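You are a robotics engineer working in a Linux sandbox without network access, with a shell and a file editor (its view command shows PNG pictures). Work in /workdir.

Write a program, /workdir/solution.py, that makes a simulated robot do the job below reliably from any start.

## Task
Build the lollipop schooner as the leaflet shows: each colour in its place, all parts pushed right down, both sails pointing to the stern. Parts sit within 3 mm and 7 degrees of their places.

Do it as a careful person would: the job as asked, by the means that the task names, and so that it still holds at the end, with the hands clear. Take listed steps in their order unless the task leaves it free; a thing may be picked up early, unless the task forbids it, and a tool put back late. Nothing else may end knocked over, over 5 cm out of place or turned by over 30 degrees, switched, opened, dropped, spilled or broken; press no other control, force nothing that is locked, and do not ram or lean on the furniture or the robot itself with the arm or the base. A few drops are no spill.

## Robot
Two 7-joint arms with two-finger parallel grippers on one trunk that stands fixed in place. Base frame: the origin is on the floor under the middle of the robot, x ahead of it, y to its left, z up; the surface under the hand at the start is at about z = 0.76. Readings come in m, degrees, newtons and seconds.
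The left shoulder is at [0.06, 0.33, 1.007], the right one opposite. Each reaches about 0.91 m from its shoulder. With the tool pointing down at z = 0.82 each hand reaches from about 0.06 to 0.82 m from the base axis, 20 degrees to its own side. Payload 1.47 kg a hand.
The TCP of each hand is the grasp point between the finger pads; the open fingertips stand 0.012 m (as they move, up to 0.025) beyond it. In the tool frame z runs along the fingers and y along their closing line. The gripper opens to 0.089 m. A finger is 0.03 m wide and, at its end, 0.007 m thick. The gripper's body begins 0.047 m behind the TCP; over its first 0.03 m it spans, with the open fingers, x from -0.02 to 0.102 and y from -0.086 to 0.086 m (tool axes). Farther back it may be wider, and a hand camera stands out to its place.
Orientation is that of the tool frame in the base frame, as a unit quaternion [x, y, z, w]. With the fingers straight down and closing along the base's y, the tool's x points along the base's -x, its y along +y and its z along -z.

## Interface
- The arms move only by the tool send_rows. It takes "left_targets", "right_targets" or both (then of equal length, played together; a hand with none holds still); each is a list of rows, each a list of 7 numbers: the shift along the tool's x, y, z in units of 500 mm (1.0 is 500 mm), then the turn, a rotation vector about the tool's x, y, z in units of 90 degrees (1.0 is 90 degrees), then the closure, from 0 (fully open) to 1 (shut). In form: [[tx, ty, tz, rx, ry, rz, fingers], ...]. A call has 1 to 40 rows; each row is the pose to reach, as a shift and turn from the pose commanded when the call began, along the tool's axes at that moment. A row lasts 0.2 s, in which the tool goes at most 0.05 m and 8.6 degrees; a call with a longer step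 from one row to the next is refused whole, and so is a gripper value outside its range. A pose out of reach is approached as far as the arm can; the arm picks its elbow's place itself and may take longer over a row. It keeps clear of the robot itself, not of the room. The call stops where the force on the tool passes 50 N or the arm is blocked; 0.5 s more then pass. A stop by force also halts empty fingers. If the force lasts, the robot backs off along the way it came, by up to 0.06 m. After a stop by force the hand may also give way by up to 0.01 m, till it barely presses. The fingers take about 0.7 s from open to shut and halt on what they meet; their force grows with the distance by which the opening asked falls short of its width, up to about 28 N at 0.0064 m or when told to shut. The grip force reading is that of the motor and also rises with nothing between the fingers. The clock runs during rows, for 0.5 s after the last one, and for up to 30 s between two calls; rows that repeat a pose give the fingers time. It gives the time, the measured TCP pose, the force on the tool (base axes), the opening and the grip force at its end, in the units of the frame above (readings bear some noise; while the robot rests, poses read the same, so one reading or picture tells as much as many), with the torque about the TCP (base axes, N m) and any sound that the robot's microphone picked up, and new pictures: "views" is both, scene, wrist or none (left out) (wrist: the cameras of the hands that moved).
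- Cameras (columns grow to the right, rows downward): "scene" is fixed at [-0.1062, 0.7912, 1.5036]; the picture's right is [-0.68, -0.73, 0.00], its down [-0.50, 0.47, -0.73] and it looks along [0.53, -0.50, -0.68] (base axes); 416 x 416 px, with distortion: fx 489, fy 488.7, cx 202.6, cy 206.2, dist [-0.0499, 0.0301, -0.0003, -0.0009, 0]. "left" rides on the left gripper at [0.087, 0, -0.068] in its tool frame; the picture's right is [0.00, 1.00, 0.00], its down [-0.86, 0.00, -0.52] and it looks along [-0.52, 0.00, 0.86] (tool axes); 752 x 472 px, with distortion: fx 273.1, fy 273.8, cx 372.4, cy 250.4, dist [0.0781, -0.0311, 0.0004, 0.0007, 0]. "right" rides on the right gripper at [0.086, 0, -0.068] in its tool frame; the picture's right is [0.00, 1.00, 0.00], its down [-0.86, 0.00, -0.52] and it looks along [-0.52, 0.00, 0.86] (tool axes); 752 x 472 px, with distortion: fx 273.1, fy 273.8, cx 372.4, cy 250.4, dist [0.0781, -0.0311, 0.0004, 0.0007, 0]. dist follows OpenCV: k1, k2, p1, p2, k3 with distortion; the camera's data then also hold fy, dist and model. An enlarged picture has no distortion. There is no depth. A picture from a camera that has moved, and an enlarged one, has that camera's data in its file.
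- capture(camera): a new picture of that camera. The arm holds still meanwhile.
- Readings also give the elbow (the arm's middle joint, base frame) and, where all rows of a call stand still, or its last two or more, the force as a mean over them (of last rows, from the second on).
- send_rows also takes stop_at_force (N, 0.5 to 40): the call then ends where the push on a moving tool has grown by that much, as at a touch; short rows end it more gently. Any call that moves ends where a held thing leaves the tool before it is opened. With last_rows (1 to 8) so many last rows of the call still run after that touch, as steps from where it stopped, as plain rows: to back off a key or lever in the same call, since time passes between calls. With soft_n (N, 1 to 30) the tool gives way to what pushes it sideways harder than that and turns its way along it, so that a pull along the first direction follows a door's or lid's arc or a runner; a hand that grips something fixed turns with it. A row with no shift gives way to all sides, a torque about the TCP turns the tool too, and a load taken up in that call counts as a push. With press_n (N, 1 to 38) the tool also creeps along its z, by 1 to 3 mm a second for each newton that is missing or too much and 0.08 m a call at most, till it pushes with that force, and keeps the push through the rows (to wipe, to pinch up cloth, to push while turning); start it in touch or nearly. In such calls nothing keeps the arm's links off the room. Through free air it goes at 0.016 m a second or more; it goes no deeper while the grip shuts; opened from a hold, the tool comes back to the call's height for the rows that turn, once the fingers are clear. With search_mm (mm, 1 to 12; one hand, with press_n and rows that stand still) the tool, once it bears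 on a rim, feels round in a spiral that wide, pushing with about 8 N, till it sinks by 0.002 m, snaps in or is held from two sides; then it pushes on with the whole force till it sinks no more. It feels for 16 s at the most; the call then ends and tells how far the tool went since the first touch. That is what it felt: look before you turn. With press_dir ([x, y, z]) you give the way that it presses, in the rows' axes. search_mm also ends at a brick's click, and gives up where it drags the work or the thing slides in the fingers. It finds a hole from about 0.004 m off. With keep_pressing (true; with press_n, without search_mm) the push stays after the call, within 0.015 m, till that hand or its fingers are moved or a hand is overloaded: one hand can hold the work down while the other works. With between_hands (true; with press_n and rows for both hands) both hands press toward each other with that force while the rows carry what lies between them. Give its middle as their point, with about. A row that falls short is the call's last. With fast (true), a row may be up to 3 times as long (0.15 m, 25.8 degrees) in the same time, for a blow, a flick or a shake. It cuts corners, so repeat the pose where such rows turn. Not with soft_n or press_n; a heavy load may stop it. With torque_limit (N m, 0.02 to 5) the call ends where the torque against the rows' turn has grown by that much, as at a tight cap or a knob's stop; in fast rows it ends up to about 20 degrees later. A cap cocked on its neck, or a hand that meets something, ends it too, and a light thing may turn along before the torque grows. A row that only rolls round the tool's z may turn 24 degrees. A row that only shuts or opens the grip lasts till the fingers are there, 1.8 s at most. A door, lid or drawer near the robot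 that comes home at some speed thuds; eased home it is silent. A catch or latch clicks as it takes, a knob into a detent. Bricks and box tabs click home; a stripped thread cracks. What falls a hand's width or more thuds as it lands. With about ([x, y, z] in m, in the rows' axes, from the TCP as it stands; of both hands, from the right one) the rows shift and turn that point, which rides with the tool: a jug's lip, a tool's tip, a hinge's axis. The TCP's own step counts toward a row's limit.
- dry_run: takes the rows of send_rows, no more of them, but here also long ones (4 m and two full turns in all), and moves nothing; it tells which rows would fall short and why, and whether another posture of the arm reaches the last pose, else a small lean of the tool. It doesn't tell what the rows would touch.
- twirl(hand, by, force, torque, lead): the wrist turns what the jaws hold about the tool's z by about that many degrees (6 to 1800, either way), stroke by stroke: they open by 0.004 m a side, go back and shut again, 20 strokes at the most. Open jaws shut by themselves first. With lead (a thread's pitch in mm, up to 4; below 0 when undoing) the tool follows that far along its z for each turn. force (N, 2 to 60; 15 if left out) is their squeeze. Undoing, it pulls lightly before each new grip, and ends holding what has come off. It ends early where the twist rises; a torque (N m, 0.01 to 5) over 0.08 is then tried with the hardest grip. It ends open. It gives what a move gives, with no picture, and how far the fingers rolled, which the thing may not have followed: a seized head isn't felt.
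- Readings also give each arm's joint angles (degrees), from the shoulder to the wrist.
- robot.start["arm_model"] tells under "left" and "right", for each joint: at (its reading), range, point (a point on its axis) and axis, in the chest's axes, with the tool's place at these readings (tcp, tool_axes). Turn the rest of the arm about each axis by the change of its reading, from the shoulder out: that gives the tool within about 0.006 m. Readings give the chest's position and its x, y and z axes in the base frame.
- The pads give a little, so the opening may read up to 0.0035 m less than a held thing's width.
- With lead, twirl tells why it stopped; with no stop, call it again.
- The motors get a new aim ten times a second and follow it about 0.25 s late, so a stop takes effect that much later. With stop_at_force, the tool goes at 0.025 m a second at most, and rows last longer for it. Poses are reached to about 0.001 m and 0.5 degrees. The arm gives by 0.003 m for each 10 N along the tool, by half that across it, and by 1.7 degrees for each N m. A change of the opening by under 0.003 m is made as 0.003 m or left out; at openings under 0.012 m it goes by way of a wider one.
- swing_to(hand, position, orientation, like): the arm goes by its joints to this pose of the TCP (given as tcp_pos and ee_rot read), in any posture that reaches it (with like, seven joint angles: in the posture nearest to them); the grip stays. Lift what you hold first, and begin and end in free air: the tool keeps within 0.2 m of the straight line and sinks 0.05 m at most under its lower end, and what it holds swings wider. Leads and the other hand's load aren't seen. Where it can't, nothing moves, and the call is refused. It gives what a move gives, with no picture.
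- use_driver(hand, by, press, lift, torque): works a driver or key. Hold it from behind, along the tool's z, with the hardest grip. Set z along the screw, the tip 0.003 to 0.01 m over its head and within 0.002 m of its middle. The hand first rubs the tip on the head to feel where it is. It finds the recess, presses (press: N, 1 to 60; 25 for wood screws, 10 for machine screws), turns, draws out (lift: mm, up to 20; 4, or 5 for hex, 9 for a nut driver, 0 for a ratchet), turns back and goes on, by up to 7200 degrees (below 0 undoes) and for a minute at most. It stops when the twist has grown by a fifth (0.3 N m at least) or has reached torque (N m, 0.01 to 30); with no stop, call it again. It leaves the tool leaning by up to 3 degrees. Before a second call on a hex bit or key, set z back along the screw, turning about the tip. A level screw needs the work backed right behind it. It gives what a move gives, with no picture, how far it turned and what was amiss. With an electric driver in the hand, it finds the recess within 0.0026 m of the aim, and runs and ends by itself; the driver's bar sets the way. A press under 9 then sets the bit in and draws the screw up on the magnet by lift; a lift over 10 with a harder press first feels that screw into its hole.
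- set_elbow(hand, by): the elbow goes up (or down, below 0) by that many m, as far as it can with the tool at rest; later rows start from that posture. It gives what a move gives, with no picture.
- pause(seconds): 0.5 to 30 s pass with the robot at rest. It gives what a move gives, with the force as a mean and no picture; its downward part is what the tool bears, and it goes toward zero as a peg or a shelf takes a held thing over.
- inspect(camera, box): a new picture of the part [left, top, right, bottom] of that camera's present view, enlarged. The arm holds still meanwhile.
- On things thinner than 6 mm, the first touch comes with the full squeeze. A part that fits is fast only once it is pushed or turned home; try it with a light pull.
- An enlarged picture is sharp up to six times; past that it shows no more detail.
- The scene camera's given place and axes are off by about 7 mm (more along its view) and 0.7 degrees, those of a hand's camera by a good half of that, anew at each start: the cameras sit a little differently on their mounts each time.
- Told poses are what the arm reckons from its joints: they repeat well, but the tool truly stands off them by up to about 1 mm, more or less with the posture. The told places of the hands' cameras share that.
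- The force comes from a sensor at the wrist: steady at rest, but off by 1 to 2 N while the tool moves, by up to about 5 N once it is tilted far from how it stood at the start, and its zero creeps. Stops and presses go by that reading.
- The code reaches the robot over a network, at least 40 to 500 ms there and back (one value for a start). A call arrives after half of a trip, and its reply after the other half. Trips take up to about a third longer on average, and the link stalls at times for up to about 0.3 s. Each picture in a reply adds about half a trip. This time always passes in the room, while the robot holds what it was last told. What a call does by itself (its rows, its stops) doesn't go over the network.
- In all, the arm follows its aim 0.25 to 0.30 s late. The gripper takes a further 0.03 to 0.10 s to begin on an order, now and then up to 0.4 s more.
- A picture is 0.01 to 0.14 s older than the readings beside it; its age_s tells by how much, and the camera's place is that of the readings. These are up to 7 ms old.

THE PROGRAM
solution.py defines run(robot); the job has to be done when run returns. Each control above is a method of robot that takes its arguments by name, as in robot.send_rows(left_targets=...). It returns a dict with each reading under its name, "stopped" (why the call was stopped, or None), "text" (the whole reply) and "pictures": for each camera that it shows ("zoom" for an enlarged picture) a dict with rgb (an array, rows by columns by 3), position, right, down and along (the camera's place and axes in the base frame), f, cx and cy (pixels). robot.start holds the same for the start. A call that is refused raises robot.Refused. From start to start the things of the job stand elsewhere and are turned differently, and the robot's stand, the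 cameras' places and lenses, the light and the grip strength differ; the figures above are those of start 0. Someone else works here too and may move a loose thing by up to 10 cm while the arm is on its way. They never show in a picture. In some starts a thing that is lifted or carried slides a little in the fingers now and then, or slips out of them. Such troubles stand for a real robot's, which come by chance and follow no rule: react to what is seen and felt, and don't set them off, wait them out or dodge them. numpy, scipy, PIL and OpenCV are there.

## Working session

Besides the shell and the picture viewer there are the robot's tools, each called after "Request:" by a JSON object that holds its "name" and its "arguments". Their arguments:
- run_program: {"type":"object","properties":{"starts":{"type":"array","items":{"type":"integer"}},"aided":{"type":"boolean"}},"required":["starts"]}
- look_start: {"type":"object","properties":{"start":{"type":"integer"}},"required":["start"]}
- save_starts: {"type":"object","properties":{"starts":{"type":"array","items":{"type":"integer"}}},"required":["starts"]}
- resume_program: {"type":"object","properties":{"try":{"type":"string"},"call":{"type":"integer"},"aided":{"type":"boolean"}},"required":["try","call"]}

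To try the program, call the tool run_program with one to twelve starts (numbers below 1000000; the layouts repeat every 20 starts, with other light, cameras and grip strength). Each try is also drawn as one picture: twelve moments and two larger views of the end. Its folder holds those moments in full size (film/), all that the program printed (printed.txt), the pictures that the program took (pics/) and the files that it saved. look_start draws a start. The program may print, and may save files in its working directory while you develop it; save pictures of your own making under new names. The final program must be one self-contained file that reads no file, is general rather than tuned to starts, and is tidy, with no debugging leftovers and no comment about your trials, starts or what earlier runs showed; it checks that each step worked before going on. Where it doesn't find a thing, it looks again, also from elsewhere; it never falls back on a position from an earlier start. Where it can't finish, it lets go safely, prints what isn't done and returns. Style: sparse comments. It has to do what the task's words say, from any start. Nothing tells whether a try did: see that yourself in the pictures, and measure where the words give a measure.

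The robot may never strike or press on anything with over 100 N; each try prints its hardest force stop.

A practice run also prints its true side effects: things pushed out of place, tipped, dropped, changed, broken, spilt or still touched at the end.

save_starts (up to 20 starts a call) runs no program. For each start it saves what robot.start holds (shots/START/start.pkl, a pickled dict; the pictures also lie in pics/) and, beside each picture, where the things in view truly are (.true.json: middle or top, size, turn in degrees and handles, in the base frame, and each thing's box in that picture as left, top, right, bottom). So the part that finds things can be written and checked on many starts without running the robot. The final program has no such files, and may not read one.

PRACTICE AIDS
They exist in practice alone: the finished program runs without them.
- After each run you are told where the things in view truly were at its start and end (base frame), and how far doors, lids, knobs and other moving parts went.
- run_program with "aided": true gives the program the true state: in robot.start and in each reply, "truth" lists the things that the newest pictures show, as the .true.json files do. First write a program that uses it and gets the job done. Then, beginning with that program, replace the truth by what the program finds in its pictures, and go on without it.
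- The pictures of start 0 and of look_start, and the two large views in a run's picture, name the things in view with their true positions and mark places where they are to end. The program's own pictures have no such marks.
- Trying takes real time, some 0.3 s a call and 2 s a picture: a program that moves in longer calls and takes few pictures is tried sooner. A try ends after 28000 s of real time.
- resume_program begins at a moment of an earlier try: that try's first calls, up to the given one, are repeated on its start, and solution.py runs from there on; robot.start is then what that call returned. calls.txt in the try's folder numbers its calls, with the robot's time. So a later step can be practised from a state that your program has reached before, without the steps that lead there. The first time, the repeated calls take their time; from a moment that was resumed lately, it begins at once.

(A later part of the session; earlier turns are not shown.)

```bash
cd /workdir; cat src/i_plan.py
```

```text
# ---------------------------------------------------------------- choosing how to hold a part

# Closing direction; width, middle and reach of the faces gripped, and spacing of the pinches (mm); a cost.
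PATCHES = {
    'rudder': [(Y, 14, (-6, 0, 8), 19, 3, 0), (Y, 6, (-29, 0, -24), 14, 3, 0.6),
               (X, 38, (-6, 0, 8), 8, 2, 0.3), (X, 24, (-29, 0, -30), 8, 2, 0)],
    'cabin': [(Y, 42, (0, 0, 24), 27, 4, 0), (X, 54, (0, 0, 24), 21, 4, 0.3)],
    'lifebuoy': [(level(a), 40, (0, 0, 6), 5, 3, 0) for a in range(0, 90, 15)] + [(Z, 12, (15, 0, 6), 6, 4, 1.5)],
    'mast': [(Y, 10, (0, 0, 97), 52, 6, 0), (Y, 16, (0, 0, 22), 22, 5, 0)],
    'lollipop': [(Y, 4, (0, 0, -39), 25, 2, 0)],
    'sail': [(Y, 3.4, (-40, 0, 42), 42, 6, 0), (Y, 18, (0, 0, 25), 25, 5, 0.3), (Z, 50, (0, 0, 25), 9, 3, 1.5)],
    'pennant': [(level(a), 14, (0, 0, 10), 10, 3, abs(a - 90) / 100) for a in (60, 90, 120)]
    + [(Y, 2, (-23, 0, 10), 16, 3, 0.8), (Z, 21, (0, 0, 10.5), 7, 3, 1)]}
GAPE, BALL_GAPE, STANDOFF, TIP_ROOM = 11 * MM, 32 * MM, 0.055, 1.8 * MM

Pinches = collections.namedtuple('Pinches', 'tools widths costs families')
Choice = collections.namedtuple('Choice', 'cost arm width tool poses')


def symmetries(kind):
    """The turns that leave the part looking the same."""
    count = 24 if SHAPES[kind].round else {'cabin': 2, 'lifebuoy': 4}.get(kind, 1)
    turns = [turn(Z, 360 * k / count) for k in range(count)]
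    return np.array(turns + [T @ about(SHAPES[kind].middle, turn(X, 180)) for T in turns if kind == 'lifebuoy'])


def nearest_like(kind, goal, T):
    """The pose that is as good as `goal` and turned least from T."""
    if SHAPES[kind].round:
        return frame(goal[:3, 3], goal[:3, 2], T[:3, 1])
    return min(goal @ symmetries(kind), key=lambda G: gap(G, T)[1])


@functools.cache
def pinches_of(kind):
    """Tool poses, in the part's frame, at which the pads get a good hold on it."""
    def plane(half, spacing):
        count = int(half / spacing)
        return spacing * MM * np.mgrid[-count:count + 1, 0:1, -count:count + 1].reshape(3, -1).T

    shape, rows = SHAPES[kind], []
    surface = np.vstack([shape.skin[:, :3], shape.cloud])
    margin = (2.5 if 'lollipop' in kind else 1.5) * MM
    for number, (closing, width, middle, reach, spacing, cost) in enumerate(PATCHES[kind.split()[-1]]):
        base, width = frame(np.array(middle) * MM, X if closing[2] else -Z, closing), width * MM
        patch, spots = plane(reach, max(1, spacing - 3)), plane(1.2 * reach + 15, spacing) + MM * Z
        patch = patch[np.max([shape.distance(apply(base, patch + s * Y * width / 2), 0.01) for s in (-1, 1)], 0) < 0.35 * MM]
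        proud = apply(inv(base), surface)
        proud = proud[np.abs(np.abs(proud[:, 1]) - width / 2 - 0.0117) < 0.011] * [1, 0, 1]
        proud = proud[thin_out(proud, 1.5 * MM)]
        for degrees in range(0, 181 if shape.round else 360, 15):
            R = turn(Y, degrees)
            inner, outer = (points @ R[:3, :3] - spots[:, None] for points in (patch, proud))
            clash = ((np.abs(outer[..., 0]) < 0.0155 + margin) & (outer[..., 2] < margin)).any(1)
            covered = (np.abs(inner[..., 0]) < 0.0138) & (np.abs(inner[..., 2] + 0.0195) < 0.018) & ~clash[:, None]
            for k in np.flatnonzero(covered.any(1)):
                points = inner[k, covered[k]]
                size, (x, _, z), contact = norm(points.std(0)) / MM, points.mean(0), apply(base, patch[covered[k]].mean(0))
                if size > 2.2 and z > -0.022 and (abs(x) < 0.005 or (abs(x) < 0.011 and z > -0.009)):
                    price = cost + 7 / size ** 2 + 15 * abs(x) - 1.5 * MM / z + 8 * norm(contact[:2])
                    rows += [(base @ R @ pose(spots[k] - tip_reach(width) * Z) @ turn(Z, flip), width, price,
                              (number, degrees, flip, contact[2] // 0.025)) for flip in (0, 180)]
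    tools, widths, costs, families = map(np.array, zip(*rows))
    return Pinches(tools, widths, costs, np.unique(families, axis=0, return_inverse=True)[1].ravel())


def pinch_of(arm):
    return Pinches(inv(arm.grip)[None], np.array([arm.pinch]), np.zeros(1), np.zeros(1, int))


def moved(poses, shifts):
    poses = poses.copy()
    poses[..., :3, 3] += shifts
    return poses


def fingertips(width):
    return np.array(box((-0.0155, 0.0155), (-width / 2 - 0.007, width / 2 + 0.007), (tip_reach(width),)))


class Site:
    """A pose at which a hand is to take or leave a part, and what each pinch would cost there.

    The part comes or goes over a vertical stretch `lift`. It may be let go up to `slack` too high.
    """

    def __init__(self, arms, part, T, pinches, lift, slack=None, margin=2 * MM):
        self.arms, self.room, self.pinches, self.lift, self.margin = arms, arms[0].room, pinches, lift, margin
        self.things = [t for t in self.room.things if t is not part]
        self.part, self.leaving = Thing(part.kind, T), slack is not None
        self.poses = poses = T @ symmetries(part.kind) @ pinches.tools[:, None]
        tilt = angle(poses[..., :3, 2], -Z)
        cost = np.where(tilt < 100, (tilt / 65) ** 2, np.inf)
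        relief = Relief(self.room, self.things, T[:3, 3], 0.26)
        for width in np.unique(pinches.widths):
            k = np.isfinite(cost) & (pinches.widths == width)[:, None]
            tips = np.vstack([fingertips(width), fingertips(self.gape(width))])
            short = np.maximum(0, TIP_ROOM - relief.height_over(apply(poses[k], tips)).min(1))
            cost[k] += np.where(short > (slack or 1.5 * MM), np.inf, 60 * short)
            poses[k] = moved(poses[k], short[:, None] * Z)
        k = np.isfinite(cost)
        keys = np.round(poses[k][:, :3, :3] * 20 + 0.123).reshape(-1, 9) @ 41.0 ** np.arange(9)
        self.rough, self.attitude = cost, np.full(cost.shape, -1)
        _, firsts, self.attitude[k] = np.unique(keys, return_index=True, return_inverse=True)
        self.strain = np.array([[0.4 * arm.chain.postures(P, 10)[1].min(initial=np.inf) for P in poses[k][firsts]] + [np.inf]
                                for arm in arms])
        self.tried = np.zeros(self.strain.shape, bool)
        self.extra = np.full(cost.shape, np.nan)
        self.doubt = np.zeros((pinches.families.max() + 1, cost.shape[1]))

    def gape(self, width):
        return BALL_GAPE if self.leaving and 'lollipop' in self.part.kind else max(width + GAPE, 0.014)

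    def costs(self):
        return self.rough + self.strain[:, self.attitude] + np.where(np.isnan(self.extra), self.doubt[self.pinches.families], self.extra)

    def crowding(self, poses, width):
        """What it costs that the hand comes near other things, shut and lifting or open and backing off."""
        shut, wide = hand_shape(round(width, 4)), hand_shape(round(self.gape(width), 4))
        stages = [(wide, -share * STANDOFF * poses[:, :3, 2], 1 + 3 * share) for share in (0, 0.35, 0.7, 1)]
        stages += [(shut, share * self.lift * Z, 1 + share) for share in (0, 0.3, 0.6, 1)]
        room = np.full(len(poses), 0.008)
        for shape, shifts, need in stages:
            k = room >= self.margin
            P = moved(poses, shifts)[k]
            room[k] = np.minimum(room[k], self.room.clearance(shape, P, self.things, 0.008 * need) / need + 0.5 * MM)
        k = room >= self.margin
        room[k] *= clearance(wide, poses[k], [self.part], 0.002) > 0.0005
        return np.where(room >= self.margin, 0.003 / np.maximum(room, self.margin) - 0.375, np.inf)

    def check(self, a, i, j):
        """The true costs of arms a with pinches i in their symmetric forms j."""
        new, attitudes = np.isnan(self.extra[i, j]), self.attitude[i, j]
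        for width in np.unique(self.pinches.widths[i[new]]):
            k = new & (self.pinches.widths[i] == width)
            self.extra[i[k], j[k]] = extra = self.crowding(self.poses[i[k], j[k]], width)
            np.add.at(self.doubt, (self.pinches.families[i[k]], j[k]), np.where(np.isinf(extra), 0.1, 0.15))
        for k in np.flatnonzero(np.isfinite(self.extra[i, j])):
            key = a[k], attitudes[k]
            if not self.tried[key]:
                self.tried[key] = True
                self.strain[key] = 0.4 * self.approach(self.arms[a[k]], self.poses[i[k], j[k]])[1]
        return self.rough[i, j] + self.strain[a, attitudes] + self.extra[i, j]

    def approach(self, arm, T, near=None):
        """A posture from which the arm can do its straight moves round the tool pose T, and its cost."""
        stops = [backed(T, STANDOFF), T, shifted(T, self.lift * Z)]
        first, *others = stops[::-1] if self.leaving else stops
        return arm.posture(first, self.things, others, near)

    def handy(self, arm):
        """For the one pinch that the arm has: the best posture to begin from."""
        j = np.flatnonzero(np.isfinite(self.costs()[0, 0]))
        costs = self.check(0 * j, 0 * j, j)
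        options = [(cost, *self.approach(arm, self.poses[0, k], arm.q)) for cost, k in zip(costs, j) if np.isfinite(cost)]
        return min(options, key=lambda o: o[0] + 0.3 * o[2], default=(0, None))[1]


def choose(pinches, sites, wanted=25, rounds=30):
    """Ways to serve all the sites with one pinch, cheapest first."""
    arms, found = sites[0].arms, []
    spent = np.zeros((len(arms), len(pinches.costs)))
    for turn_ in range(rounds):
        costs = [site.costs() for site in sites]
        total = spent + pinches.costs + sum(c.min(2) for c in costs) - RNG.gumbel(0, 0.2, spent.shape)
        order = np.argsort(total, axis=None)[:40 + 6 * turn_]
        a, i = np.unravel_index(order[np.isfinite(total.flat[order])], total.shape)
        if not len(i) or (len(found) >= wanted and turn_ > 2):
            break
        variants = [c[a, i].argmin(1) for c in costs]
        total = pinches.costs[i] + sum(site.check(a, i, j) for site, j in zip(sites, variants))
        for k in np.flatnonzero(np.isfinite(total)):
            spent[a[k], i[k]] = np.inf
            found.append(Choice(total[k], arms[a[k]], pinches.widths[i[k]], pinches.tools[i[k]],
                                [site.poses[i[k], j[k]] for site, j in zip(sites, variants)]))
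    return sorted(found, key=lambda choice: choice.cost)


def reachable(choice, sites):
    return all(site.approach(choice.arm, T)[0] is not None for site, T in zip(sites, choice.poses))


def handover_room(tools, width, held, held_width):
    """How near the taking hand, at each of the tool poses, comes to the giving one."""
    wide, giver = hand_shape(round(max(width + GAPE, 0.014), 4)), Thing('hand', held, hand_shape(round(held_width, 4)))
    opened = [Thing('hand', backed(held, d), hand_shape(round(max(held_width + GAPE, 0.014), 4))) for d in (0, 0.02)]
    room = clearance(wide, tools, [giver], 0.008)
    for shape, shift, things in ((hand_shape(round(width, 4)), 0, opened), (wide, 0.02, [giver]), (wide, STANDOFF, [giver])):
        k = room > 0
        room[k] = np.minimum(room[k], clearance(shape, moved(tools[k], -shift * tools[k, :3, 2]), things, 0.008))
    return room


def takers_for(kind, held, held_width, choices):
    """The choices, in all their symmetric forms, that leave room for a hand with tool pose `held` on the same part."""
    found = []
    for width in {c.width for c in choices}:
        options = [c._replace(tool=S @ c.tool) for c in choices if c.width == width for S in symmetries(kind)]
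        options = [c for c in options if angle(c.tool[:3, 2], held[:3, 2]) > 55]
        options = [options[k] for k in RNG.permutation(len(options))[:400]]
        room = handover_room(np.reshape([c.tool for c in options], (-1, 4, 4)), width, held, held_width)
        found += [c._replace(cost=c.cost + 0.006 / r + (angle(c.tool[:3, 2], held[:3, 2]) / 100 - 1) ** 2)
                  for c, r in zip(options, room) if r > 3.5 * MM]
    return sorted(found, key=lambda choice: choice.cost)


def meeting(giver, part, held, tool):
    """Postures in which one arm holds the part out and the other stands ready to take it."""
    taker, room = giver.other, giver.room
    things = [t for t in room.things if t is not part]
    a, b = held[:3, 2], tool[:3, 2]
    middle = frame((held[:3, 3] + tool[:3, 3]) / 2, a + b - 0.05 * (held[:3, 0] + tool[:3, 0]), a - b)
    across = unit(taker.chain.shoulder - giver.chain.shoulder)
    options = []
    for _ in range(150):
        spot = np.array([max(room.front + RNG.uniform(0.09, 0.2), 0.36), RNG.uniform(-0.2, 0.3), room.table + RNG.uniform(0.12, 0.33)])
        T = frame(spot, -Z, across) @ twist(np.r_[0, 0, 0, RNG.normal(0, [0.3, 0.4, 0.5])]) @ inv(middle)
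        cost = sum(arm.chain.postures(T @ G, 10)[1].min(initial=np.inf) for arm, G in ((giver, held), (taker, tool)))
        options.append((cost + 8 * spot[2], T))
    for cost, T in sorted((o for o in options if np.isfinite(o[0])), key=lambda o: o[0])[:25]:
        stops = [[T @ G, backed(T @ G, STANDOFF)] for G in (held, tool)]
        if min(room.clearance(hand_shape(0.04), np.concatenate(stops), things, 0.03).min(),
               room.clearance(part.shape, T[None], things, 0.03)[0]) < 0.025:
            continue
        give = giver.posture(stops[0][0], things, stops[0][1:], giver.q)[0]
        if give is not None:
            take = taker.posture(stops[1][1], things + giver.body(give)[:-1], stops[1][:1], taker.q)[0]
            if take is not None:
                return give, take
    return None
```

```bash
cd /workdir; cat src/j_job.py
```

```text
# ---------------------------------------------------------------- the job

# Where a part goes in the hull's frame, over what stretch it is guided, and how far it may drop at the end (mm).
Place = collections.namedtuple('Place', 'name kind at travel slack mast', defaults=(0, None))
MAIN_MAST, FOREMAST = Place('main mast', 'mast', (0, 0, 0), 23), Place('foremast', 'mast', (102, 0, 0), 23)
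STEPS = [
    [Place('rudder', 'rudder', (-110, 0, 0), 19, 4), Place('cabin', 'cabin', (-59, 0, 0), 9, 2)],
    [Place('lifebuoy', 'lifebuoy', (-59, 0, 26), 9)],
    [MAIN_MAST, FOREMAST],
    [Place('aft port lollipop', 'red lollipop', (22, 33, 41), 24, 13),
     Place('fore port lollipop', 'teal lollipop', (70, 33, 41), 24, 13),
     Place('aft starboard lollipop', 'teal lollipop', (22, -33, 41), 24, 13),
     Place('fore starboard lollipop', 'red lollipop', (70, -33, 41), 24, 13)],
    [Place('mainsail', 'white sail', (0, 0, 45), 120, 0, MAIN_MAST), Place('foresail', 'red sail', (102, 0, 45), 120, 0, FOREMAST)],
    [Place('main pennant', 'blue pennant', (0, 0, 150), 15, 0, MAIN_MAST),
     Place('fore pennant', 'yellow pennant', (102, 0, 150), 15, 0, FOREMAST)]]
PLACES = [place for step in STEPS for place in step]
NARROW, LIFT = 0.014, 0.055
LEVEL = spread([3, 3, 0.7], [0.1, 0.1, 1.5])


def hover_height(place):
    return (max(place.travel, 28 if place.kind == 'rudder' else 0) + 18) * MM


def round_about(points, margin):
    return (np.reshape(points, (-1, 1, 3)) + np.array(box(*[(-margin, margin)] * 3))).reshape(-1, 3)


def whereabouts(thing, margin=0.012):
    return round_about(apply(thing.T, thing.shape.corners[::7]), margin)


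def plain(thing):
    """Whether the last fit found the thing's edges."""
    return thing.support > 0.5 and thing.lines > 15


class Scene:
    """Keeps track of where the things are."""

    def __init__(self, robot):
        self.room = Room()
        self.arms = left, right = [Arm(robot, side, self.room) for side in ('left', 'right')]
        left.other, right.other = right, left
        self.hull, self.boards, self.mounted, self.missing = None, [], {}, []

    def loose(self):
        taken = [self.hull, *self.boards, *self.mounted.values(), *(arm.load for arm in self.arms)]
        return [t for t in self.room.things if t not in taken]

    def lose(self, part):
        self.room.things.remove(part)
        self.mounted = {place: t for place, t in self.mounted.items() if t is not part}
        self.missing.append(part)
        for arm in self.arms:
            if arm.load is part:
                arm.hold(None)

    def refit(self, priors, views, ranges, **options):
        """Fits the things; what is mounted moves with the hull."""
        before = self.hull.T
        fit(priors, views, self.room.things, ranges, **options)
        for thing in self.mounted.values():
            if thing not in priors:
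                thing.T = self.hull.T @ inv(before) @ thing.T

    def overview(self):
        for arm, y in zip(self.arms, (0.42, -0.08)):
            q = arm.posture(frame([0.39, y, self.room.table + 0.4], -Z, Y), self.room.things, near=arm.q)[0]
            arm.travel(q)
        return [arm.picture() for arm in self.arms]

    def outline_of(self, kind, views, height, taken):
        T, score = match_outline(views, kind, self.room.table + height * MM, self.room.front, taken)
        if score < 0.35:
            raise Trouble(f'the {kind} is not to be seen')
        return T

    def views_of(self, centre, radius, bearing=0, zoom=False):
        """Pictures of a place from all sides."""
        points = centre + radius * np.array(box((-0.7, 0, 0.7), (-0.7, 0, 0.7), (0,)))
        window = round_about(centre, radius * np.array([1, 1, 0.5]).max()) if zoom else None
        arms = sorted((arm for arm in self.arms if not arm.load), key=lambda arm: norm(arm.chain.shoulder - centre))
        distances, views = np.array([1, 1.17, 1.4]) * (0.13 + radius), []
        for arm in arms:
            if not arm.other.load:
                arm.make_room([frame(centre + [0, dy, 0.2], -Z, Y) for dy in (-0.12, 0.12)])
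            arm.open(NARROW)
            for way in (level(bearing + a, rise) for a, rise in ((72, 52), (0, 66), (288, 52), (180, 55))):
                if arm.look_at(points, distances, lambda w: (angle(w, way) / 20) ** 2, [t for t in self.room.things if t.kind in SHAPES]):
                    views.append(arm.picture(window))
            if len(views) > 2:
                break
        return views

    def survey(self):
        room = self.room
        for arm in self.arms:
            arm.open(NARROW)
            arm.line(shifted(arm.T, Z * (room.table + 0.38 - arm.T[2, 3])), step=0.045)
        views = self.overview()
        room.front, self.boards = front_edge(views, room.table), []
        for _ in range(2):
            T = self.outline_of('lollipop board', views, 9, self.boards)
            self.boards.append(Thing('lollipop board', T @ turn(Z, 180 * (T[0, 0] < 0))))
        self.boards = [Thing(kind, t.T) for kind, t in zip(('lollipop board', 'rigging board'), sorted(self.boards, key=lambda t: t.T[1, 3]))]
        room.front = max(room.front, min(apply(t.T, t.shape.corners)[:, 0].min() for t in self.boards) - 0.04)
        self.hull = Thing('hull', self.outline_of('hull', views, DECK, self.boards))
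        room.things = fixtures = [self.hull] + self.boards
        fit({t: spread([8, 8, 0.2], [0.05, 0.05, 2]) for t in fixtures}, views, [], (16, 10, 6, 4))
        for arm in self.arms:
            balance_colours(arm, views, fixtures)
        map_clutter(room, views)
        room.things = fixtures + [Thing('unknown', t.T, Shape([Piece(box((-130, 130), (-145, 145), (0, top)), ANY)], 30))
                                  for t, top in zip(self.boards, (100, 195))]
        close = [self.views_of(t.T[:3, 3] + 0.03 * Z, 0.165) for t in self.boards]
        views += close[0] + close[1]
        deck = apply(self.hull.T, MM * np.array(box((-124, 25, 174), (-50, 50), (1,))))
        for arm, bearing in zip(self.arms, (120, 240)):
            if arm.look_at(deck, (0.27, 0.33, 0.4), lambda w: (angle(w, level(bearing, 55)) / 25) ** 2, fixtures):
                views.append(arm.picture(deck))
        room.things = list(fixtures)
        fit({t: spread([5, 5, 0.2], [0.05, 0.05, 1]) for t in fixtures}, views, [], (14, 9, 5, 3, 2, 1.5),
            {arm: spread(5, 0.4) for arm in self.arms})
        for arm in self.arms:
            balance_colours(arm, views, fixtures)
        map_clutter(room, views)
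        self.missing = [Thing(place.kind, self.boards[place.kind.split()[-1] in ('mast', 'sail', 'pennant')].T) for place in PLACES]
        for board, pictures in zip(self.boards, close):
            self.search(pictures, board.T[:3, 3], 0.25, [t for t in self.missing if t.T is board.T])

    def search(self, views, centre, radius, wanted):
        found = Search(self.room, views, centre, radius, self.room.things).find([t.kind for t in wanted], wanted)
        for thing in found:
            self.missing.remove(min((t for t in self.missing if t.kind == thing.kind), key=lambda t: norm(t.middle - thing.middle)))
            self.room.things.append(thing)
        if found:
            fit({t: spread(2, 6) for t in found}, views, self.room.things, (3, 2, 1.5))

    def look_over(self, centre, radius, bearing=0):
        """Brings the knowledge of a place up to date and looks there for what is missing."""
        views = self.views_of(centre, radius, bearing)
        if len(views) < 2:
            return
        for fixture in [self.hull] + self.boards:
            if fixture.distance(centre[None], 0.3)[0] < radius:
                self.refit({fixture: LEVEL}, views, (8, 4, 2), steady=True)
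                if fixture.support < 0.4 and fixture.lines > 100:
                    return self.find_again(fixture)
        for thing in self.loose():
            if norm((thing.middle - centre)[:2]) < radius + 0.03:
                fit({thing: spread(1.5, 4)}, views, self.room.things, (3, 2, 1.5), steady=True)
                if thing.support < 0.55 and thing.lines > 40:
                    self.lose(thing)
        self.search(views, centre, radius + 0.03, list(self.missing))

    def find_again(self, fixture):
        """Finds the hull or a board after it has been moved."""
        views, before = self.overview(), fixture.T
        others = [t for t in [self.hull] + self.boards if t is not fixture]
        T = self.outline_of(fixture.kind, views, (before[2, 3] - self.room.table) / MM, others)
        fixture.T = min(T, T @ turn(Z, 180 * (fixture is not self.hull)), key=lambda T: gap(T, before)[1])
        fit({fixture: spread([8, 8, 0.2], [0.05, 0.05, 2])}, views, others, (16, 10, 6, 4, 2))
        riders = self.mounted.values() if fixture is self.hull else [
            t for t in self.loose() if fixture.shape.distance(apply(inv(before), t.middle[None]) * [1, 1, 0], 1)[0] == 0]
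        for thing in riders:
            thing.T = fixture.T @ inv(before) @ thing.T

    def locate(self, part):
        """Looks for a missing part where it was last known to be, and then all along the table."""
        last = np.r_[max(part.middle[0], self.room.front + 0.06), part.middle[1], self.room.table + 0.025]
        sweep = [np.array([self.room.front + 0.17, y, last[2]]) for y in np.arange(-0.45, 0.8, 0.24)]
        places = [(last, 0.125, 0), (last, 0.17, 40)] + [(p, 0.18, 20) for p in sorted(sweep, key=lambda p: norm(p - last))]
        for place in places:
            if part in self.missing:
                self.look_over(*place)
        if part in self.missing:
            raise Trouble(f'the {part.kind} is nowhere to be seen')

    def goal(self, place):
        """Where the part belongs, going by the mast as it stands if it sits on one."""
        if place.mast in self.mounted:
            mast = self.mounted[place.mast].T
            return frame(apply(mast, place.at[2] * MM * Z), mast[:3, 2], self.hull.T[:3, 1])
        return self.hull.T @ pose(np.array(place.at) * MM)

    def error(self, place, part):
        """How far the part is from its place (in the hull's axes), and by what turn."""
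        goal = nearest_like(part.kind, self.goal(place), part.T)
        return (part.middle - apply(goal, part.shape.middle)) @ self.hull.T[:3, :3], gap(goal, part.T)[1]

    def base_priors(self, place):
        mast = self.mounted.get(place.mast)
        if mast:
            return {mast: spread([1.2, 1.2, 0.7], 2, lever=mast.T[:3, 3] - 0.012 * Z - mast.middle)}
        return {self.hull: LEVEL}

    def watch(self, arm, points, subjects, later=(), unlike=None):
        """Pictures of the points from the arm as it stands and, across its line of sight, from the other one."""
        own = unit(arm.camera().eye - points.mean(0))

        def penalty(way):
            return 4 * (way @ own) ** 2 + 5 * (way[2] - 0.55) ** 2 + (0 if unlike is None else 5 * (angle(way, unlike) < 35))

        hiders, arms = [t for t in self.room.things if t not in subjects], [arm]
        arm.other.open(NARROW)
        if arm.other.look_at(points, (0.17, 0.22, 0.3), penalty, hiders, arm.bodies([arm.T, *later])):
            arms.append(arm.other)
        return [a.picture(round_about(points, 0.022)) for a in arms]


class Builder(Scene):
    def grip_prior(self, arm, slip=1):
        return spread([2.5 * slip, 0.7, 2.5 * slip], [2.5, 5 * slip, 2.5], arm.T, apply(arm.T, 0.014 * Z) - arm.load.middle)

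    def see_load(self, arm, views, priors=None):
        """Finds the held part in the views, also if it has slid in the fingers."""
        part = arm.load
        self.refit({part: self.grip_prior(arm), **(priors or {})}, views, (7, 4, 2.5, 1.5))
        if part.support < 0.6:
            held, pivot = arm.T @ arm.grip, apply(arm.T, 0.014 * Z)
            slides = RNG.normal(size=(3000, 6)) * [0.009, 0.001, 0.009, 0.06, 0.45, 0.06] * RNG.random((3000, 1)) ** 0.5
            poses = np.array([about(pivot, pose(R=arm.T[:3, :3]) @ twist(s) @ pose(R=arm.T[:3, :3].T)) @ held for s in slides])
            others = [t for t in self.room.things if t is not part]
            slid = Search(self.room, views, pivot, part.shape.radius + 0.04, others, aloft=True).best(part.kind, poses)
            if slid.support > part.support + 0.05:
                part.T = slid.T
                self.refit({part: self.grip_prior(arm), **(priors or {})}, views, (3, 2, 1.5))
        if not plain(part):
            arm.carry()
        return plain(part)

    def place_site(self, place, part, arms, pinches, margin=2 * MM):
        return Site(arms, part, self.goal(place), pinches, hover_height(place), place.slack * MM, margin)

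    def plan(self, part, place):
        """A site and a choice for taking the part: one that lets the same hand mount it, or else pass it on."""
        pinches = pinches_of(part.kind)
        source, target = Site(self.arms, part, part.T, pinches, LIFT), self.place_site(place, part, self.arms, pinches)
        direct = next((c for c in choose(pinches, [source, target])[:40] if reachable(c, [source, target])), None)
        if direct and direct.cost < 5.5:
            return source, direct
        givers = choose(pinches, [source], 300)
        takers = [c for c in choose(pinches, [target], 200)]
        options = [] if direct is None else [(direct.cost - 3, direct)]
        for giver in varied(givers)[:30]:
            if len(options) < 5 and reachable(giver, [source]):
                held = inv(part.T) @ giver.poses[0]
                for taker in takers_for(part.kind, held, giver.width, [c for c in takers if c.arm is not giver.arm])[:4]:
                    if reachable(taker, [target]) and meeting(giver.arm, part, held, taker.tool):
                        options.append((giver.cost + taker.cost, giver))
                        break
        return source, min(options, key=lambda o: o[0])[1] if options else None

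    def close_on(self, arm, part, T, width):
        """Goes in along the fingers and grips."""
        stopped = arm.line(backed(T, STANDOFF - 0.01), T, step=0.005, stop_at_force=4)
        if stopped and gap(arm.T, T)[0] < 3 * MM:
            arm.line(backed(arm.T, 1.5 * MM))
        if not stopped or gap(arm.T, T)[0] < 5 * MM:
            arm.open(0)
            if arm.grasps(width):
                arm.hold(part)
                arm.pinch = width
                return True
            arm.open(max(width + GAPE, NARROW))
        arm.line(backed(T, STANDOFF), step=0.01)
        return False

    def pick(self, part, site, choice):
        arm, T = choice.arm, choice.poses[0]
        before, q = part.T, site.approach(arm, T, arm.q)[0]
        arm.open(site.gape(choice.width))
        arm.travel(q)
        arm.make_room([T, shifted(T, site.lift * Z)])
        fit({part: spread([1.5, 1.5, 0.7], 3)}, [arm.picture(whereabouts(part, 0.02))], self.room.things, (4, 2.5, 1.5))
        shift = norm(part.middle - apply(before, part.shape.middle))
        if part.lines > 15 and (not plain(part) or shift > 4 * MM):
            self.lose(part)
            raise Trouble(f'the {part.kind} is not where it was')
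        seen = part.T @ inv(before) @ T
        T = shifted(seen, Z * max(0, T[2, 3] - seen[2, 3] - 0.5 * MM))
        if not self.close_on(arm, part, T, choice.width):
            self.lose(part)
            raise Trouble(f'no hold on the {part.kind}')
        self.mounted = {place: t for place, t in self.mounted.items() if t is not part}
        if arm.line(shifted(arm.T, site.lift * Z), step=0.005, stop_at_force=12) or not arm.grasps(choice.width):
            raise Trouble(f'the {part.kind} did not come along')
        return arm

    def pass_on(self, giver, place):
        """Hands the part to the other arm, in a pinch that serves to mount it."""
        part, taker = giver.load, giver.other
        pinches = pinches_of(part.kind)
        target = self.place_site(place, part, [taker], pinches)
        takers = choose(pinches, [target], 200)
        for _ in range(3):
            held = inv(giver.grip)
            for choice in takers_for(part.kind, held, giver.pinch, takers)[:20]:
                if postures := reachable(choice, [target]) and meeting(giver, part, held, choice.tool):
                    break
            else:
                break
            taker.open(max(choice.width + GAPE, NARROW))
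            giver.travel(postures[0])
            if not taker.reach(postures[1]):
                continue
            before = part.T
            if not self.see_load(giver, [arm.picture(whereabouts(part)) for arm in (taker, giver)]):
                raise Trouble(f'the {part.kind} is not in the hand')
            T = nearest_like(part.kind, part.T, before) @ choice.tool
            giver.hold(part)
            if handover_room(T[None], choice.width, giver.T, giver.pinch)[0] > 1.5 * MM and self.close_on(taker, part, T, choice.width):
                giver.hold(None)
                giver.open(max(giver.pinch + GAPE, NARROW))
                giver.line(backed(giver.T, STANDOFF), step=0.01)
                return taker
        raise Trouble(f'the {part.kind} cannot be passed to the other hand')

    def insert(self, arm, place, site):
        """Lines the part up with its place by sight, and lowers it by feel."""
        part, unlike = arm.load, None
        for attempt in range(5):
            goal = nearest_like(part.kind, self.goal(place), part.T)
            T, priors = goal @ inv(arm.grip), self.base_priors(place)
            mouth = apply(goal, [0, 0, part.shape.corners[:, 2].min() + max(place.travel * MM, 0.038 * (part.kind == 'rudder'))])
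            points = np.vstack([mouth + 0.002 * Z, apply(part.T, key_points(part.kind))])
            later = [T, backed(T, STANDOFF)]
            arm.make_room(later)
            views = self.watch(arm, points, [part, *priors], later, unlike)
            unlike = unit(views[-1].eye - mouth)
            if not self.see_load(arm, views, priors):
                if attempt or not arm.grasps(arm.pinch):
                    raise Trouble(f'the {part.kind} is not in the hand')
                continue
            arm.hold(part)
            if not all(map(plain, priors)):
                if attempt:
                    raise Trouble(f'the place of the {place.name} is not to be seen')
                continue
            goal = nearest_like(part.kind, self.goal(place), part.T)
            T, up = goal @ inv(arm.grip), goal[:3, 2]
            hover = shifted(T, up * hover_height(place))
            short = max(0, self.hull.T[2, 3] + 1.2 * MM - apply(T, fingertips(arm.pinch))[:, 2].min())
            if short > (place.slack + 3) * MM or clearance(arm.hand().shape, shifted(T, up * short)[None], site.things)[0] < 0.5 * MM:
                return False
            if np.greater(gap(arm.T, hover), (0.012, 7)).any():
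                arm.line(hover, step=0.01)
                continue
            if self.lower(arm, place, shifted(T, up * short), up, [backed(hover, 0)], feel=attempt > 0):
                return True
            arm.line(shifted(arm.T, up * ((hover - arm.T)[:3, 3] @ up)), step=0.006)
        raise Trouble(f'the {place.name} does not go on')

    def lower(self, arm, place, T, up, via=(), feel=False):
        """Pushes the part down its guide till it is home; says whether it is."""
        def left():
            return (arm.T - T)[:3, 3] @ up

        home = shifted(T, -1.5 * MM * up)
        arm.line(*via, home, step=0.004, stop_at_force=4)
        entered = left() < (place.travel - 4) * MM - (T @ arm.grip - self.goal(place))[:3, 3] @ up
        if left() > 1.5 * MM and not entered and feel:
            arm.rows([arm.T] * 3, press_n=8, search_mm=4, press_dir=(-up @ arm.T[:3, :3]).tolist())
            entered = True
        if left() > 1.5 * MM and entered:
            arm.line(shifted(arm.T, -up * (left() + 1.5 * MM)), step=0.003, stop_at_force=9, soft_n=3)
        return left() < 2.5 * MM

    def let_go(self, arm, gape):
        arm.hold(None)
        arm.open(gape)
        arm.line(backed(arm.T, STANDOFF), step=0.01)

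    def verify(self, arm, place):
        """Measures how the part sits; says whether it is home."""
        part, unlike = self.mounted[place], None
        for _ in range(2):
            part.T = nearest_like(part.kind, self.goal(place), part.T)
            priors = self.base_priors(place)
            views = self.watch(arm, apply(part.T, key_points(part.kind, True)), [part, *priors], unlike=unlike)
            self.refit({part: spread([1.5, 1.5, 4], [3, 3, 8]), **priors}, views, (6, 3.5, 2, 1.5))
            if plain(part):
                shift, degrees = self.error(place, part)
                return norm(shift) < 2.4 * MM and degrees < 5
            unlike = unit(views[-1].eye - part.middle)
        self.lose(part)
        raise Trouble(f'the {place.name} is not in its place')

    def mount(self, part, place, source, choice):
        arm = self.pick(part, source, choice)
        for _ in range(4):
            site = self.place_site(place, part, [arm], pinch_of(arm), 1 * MM)
            q = site.handy(arm)
            if q is None:
                arm = self.pass_on(arm, place)
                continue
            arm.travel(q)
            if self.insert(arm, place, site):
                self.mounted[place] = part
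                self.let_go(arm, site.gape(arm.pinch))
                if not self.verify(arm, place):
                    del self.mounted[place]
                    raise Trouble(f'the {place.name} does not sit right')
                return
        raise Trouble(f'no way to hold the {part.kind} for its place')

    def do_next(self, step):
        places = sorted((p for p in step if p not in self.mounted), key=lambda p: 0)
        for part in [t for t in self.missing if t.kind in [p.kind for p in places]]:
            self.locate(part)
        for place in places:
            for part in (t for t in self.loose() if t.kind == place.kind):
                source, choice = self.plan(part, place)
                if choice:
                    return self.mount(part, place, source, choice)
        raise Trouble('no plan')

    def recover(self):
        for arm in self.arms:
            if arm.load:
                raise SystemExit

    def build(self):
        self.survey()
        for step in STEPS:
            for _ in range(4 * len(step) + 2):
                if all(place in self.mounted for place in step):
                    break
                try:
                    self.do_next(step)
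                except Trouble as trouble:
                    print(f'Trouble: {trouble}.')
                    self.recover()
            else:
                return


def varied(choices):
    """The choices in order of cost, but with like ones put off."""
    counts, ranked = collections.Counter(), []
    for c in choices:
        key = (c.arm.side, c.width, *np.round(c.tool[:3, 2] * 2.5), *np.round(c.tool[:3, 0]), round(c.tool[2, 3] / 0.015))
        ranked.append((c.cost + 0.7 * counts[key], c))
        counts[key] += 1
    return [c for _, c in sorted(ranked, key=lambda o: o[0])]


def key_points(kind, mounted=False):
    """Points of a part that a picture has to show."""
    points = {'rudder': [(0, 0, 0), (0, 0, 14), (-30, 0, -30), (10, 0, 8)], 'cabin': box((-24, 24), (-18, 18), (4,)) + [(0, 0, 33)],
              'lifebuoy': box((-14, 14), (-14, 14), (8,)), 'mast': [(0, 0, z) for z in ((3, 45, 100, 160) if mounted else (-20, 0, 25, 50))],
              'lollipop': [(0, 0, z) for z in ((-38, -22, 0, 10) if mounted else (-64, -52, 0))],
              'sail': [(0, 0, 0), (0, 0, 25), (0, 0, 50), (-55, 0, 10)], 'pennant': [(0, 0, -8), (0, 0, 2), (0, 0, 19), (-36, 0, 11)]}
    return np.array(points[kind.split()[-1]]) * MM


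def run(robot):
    Builder(robot).build()
```

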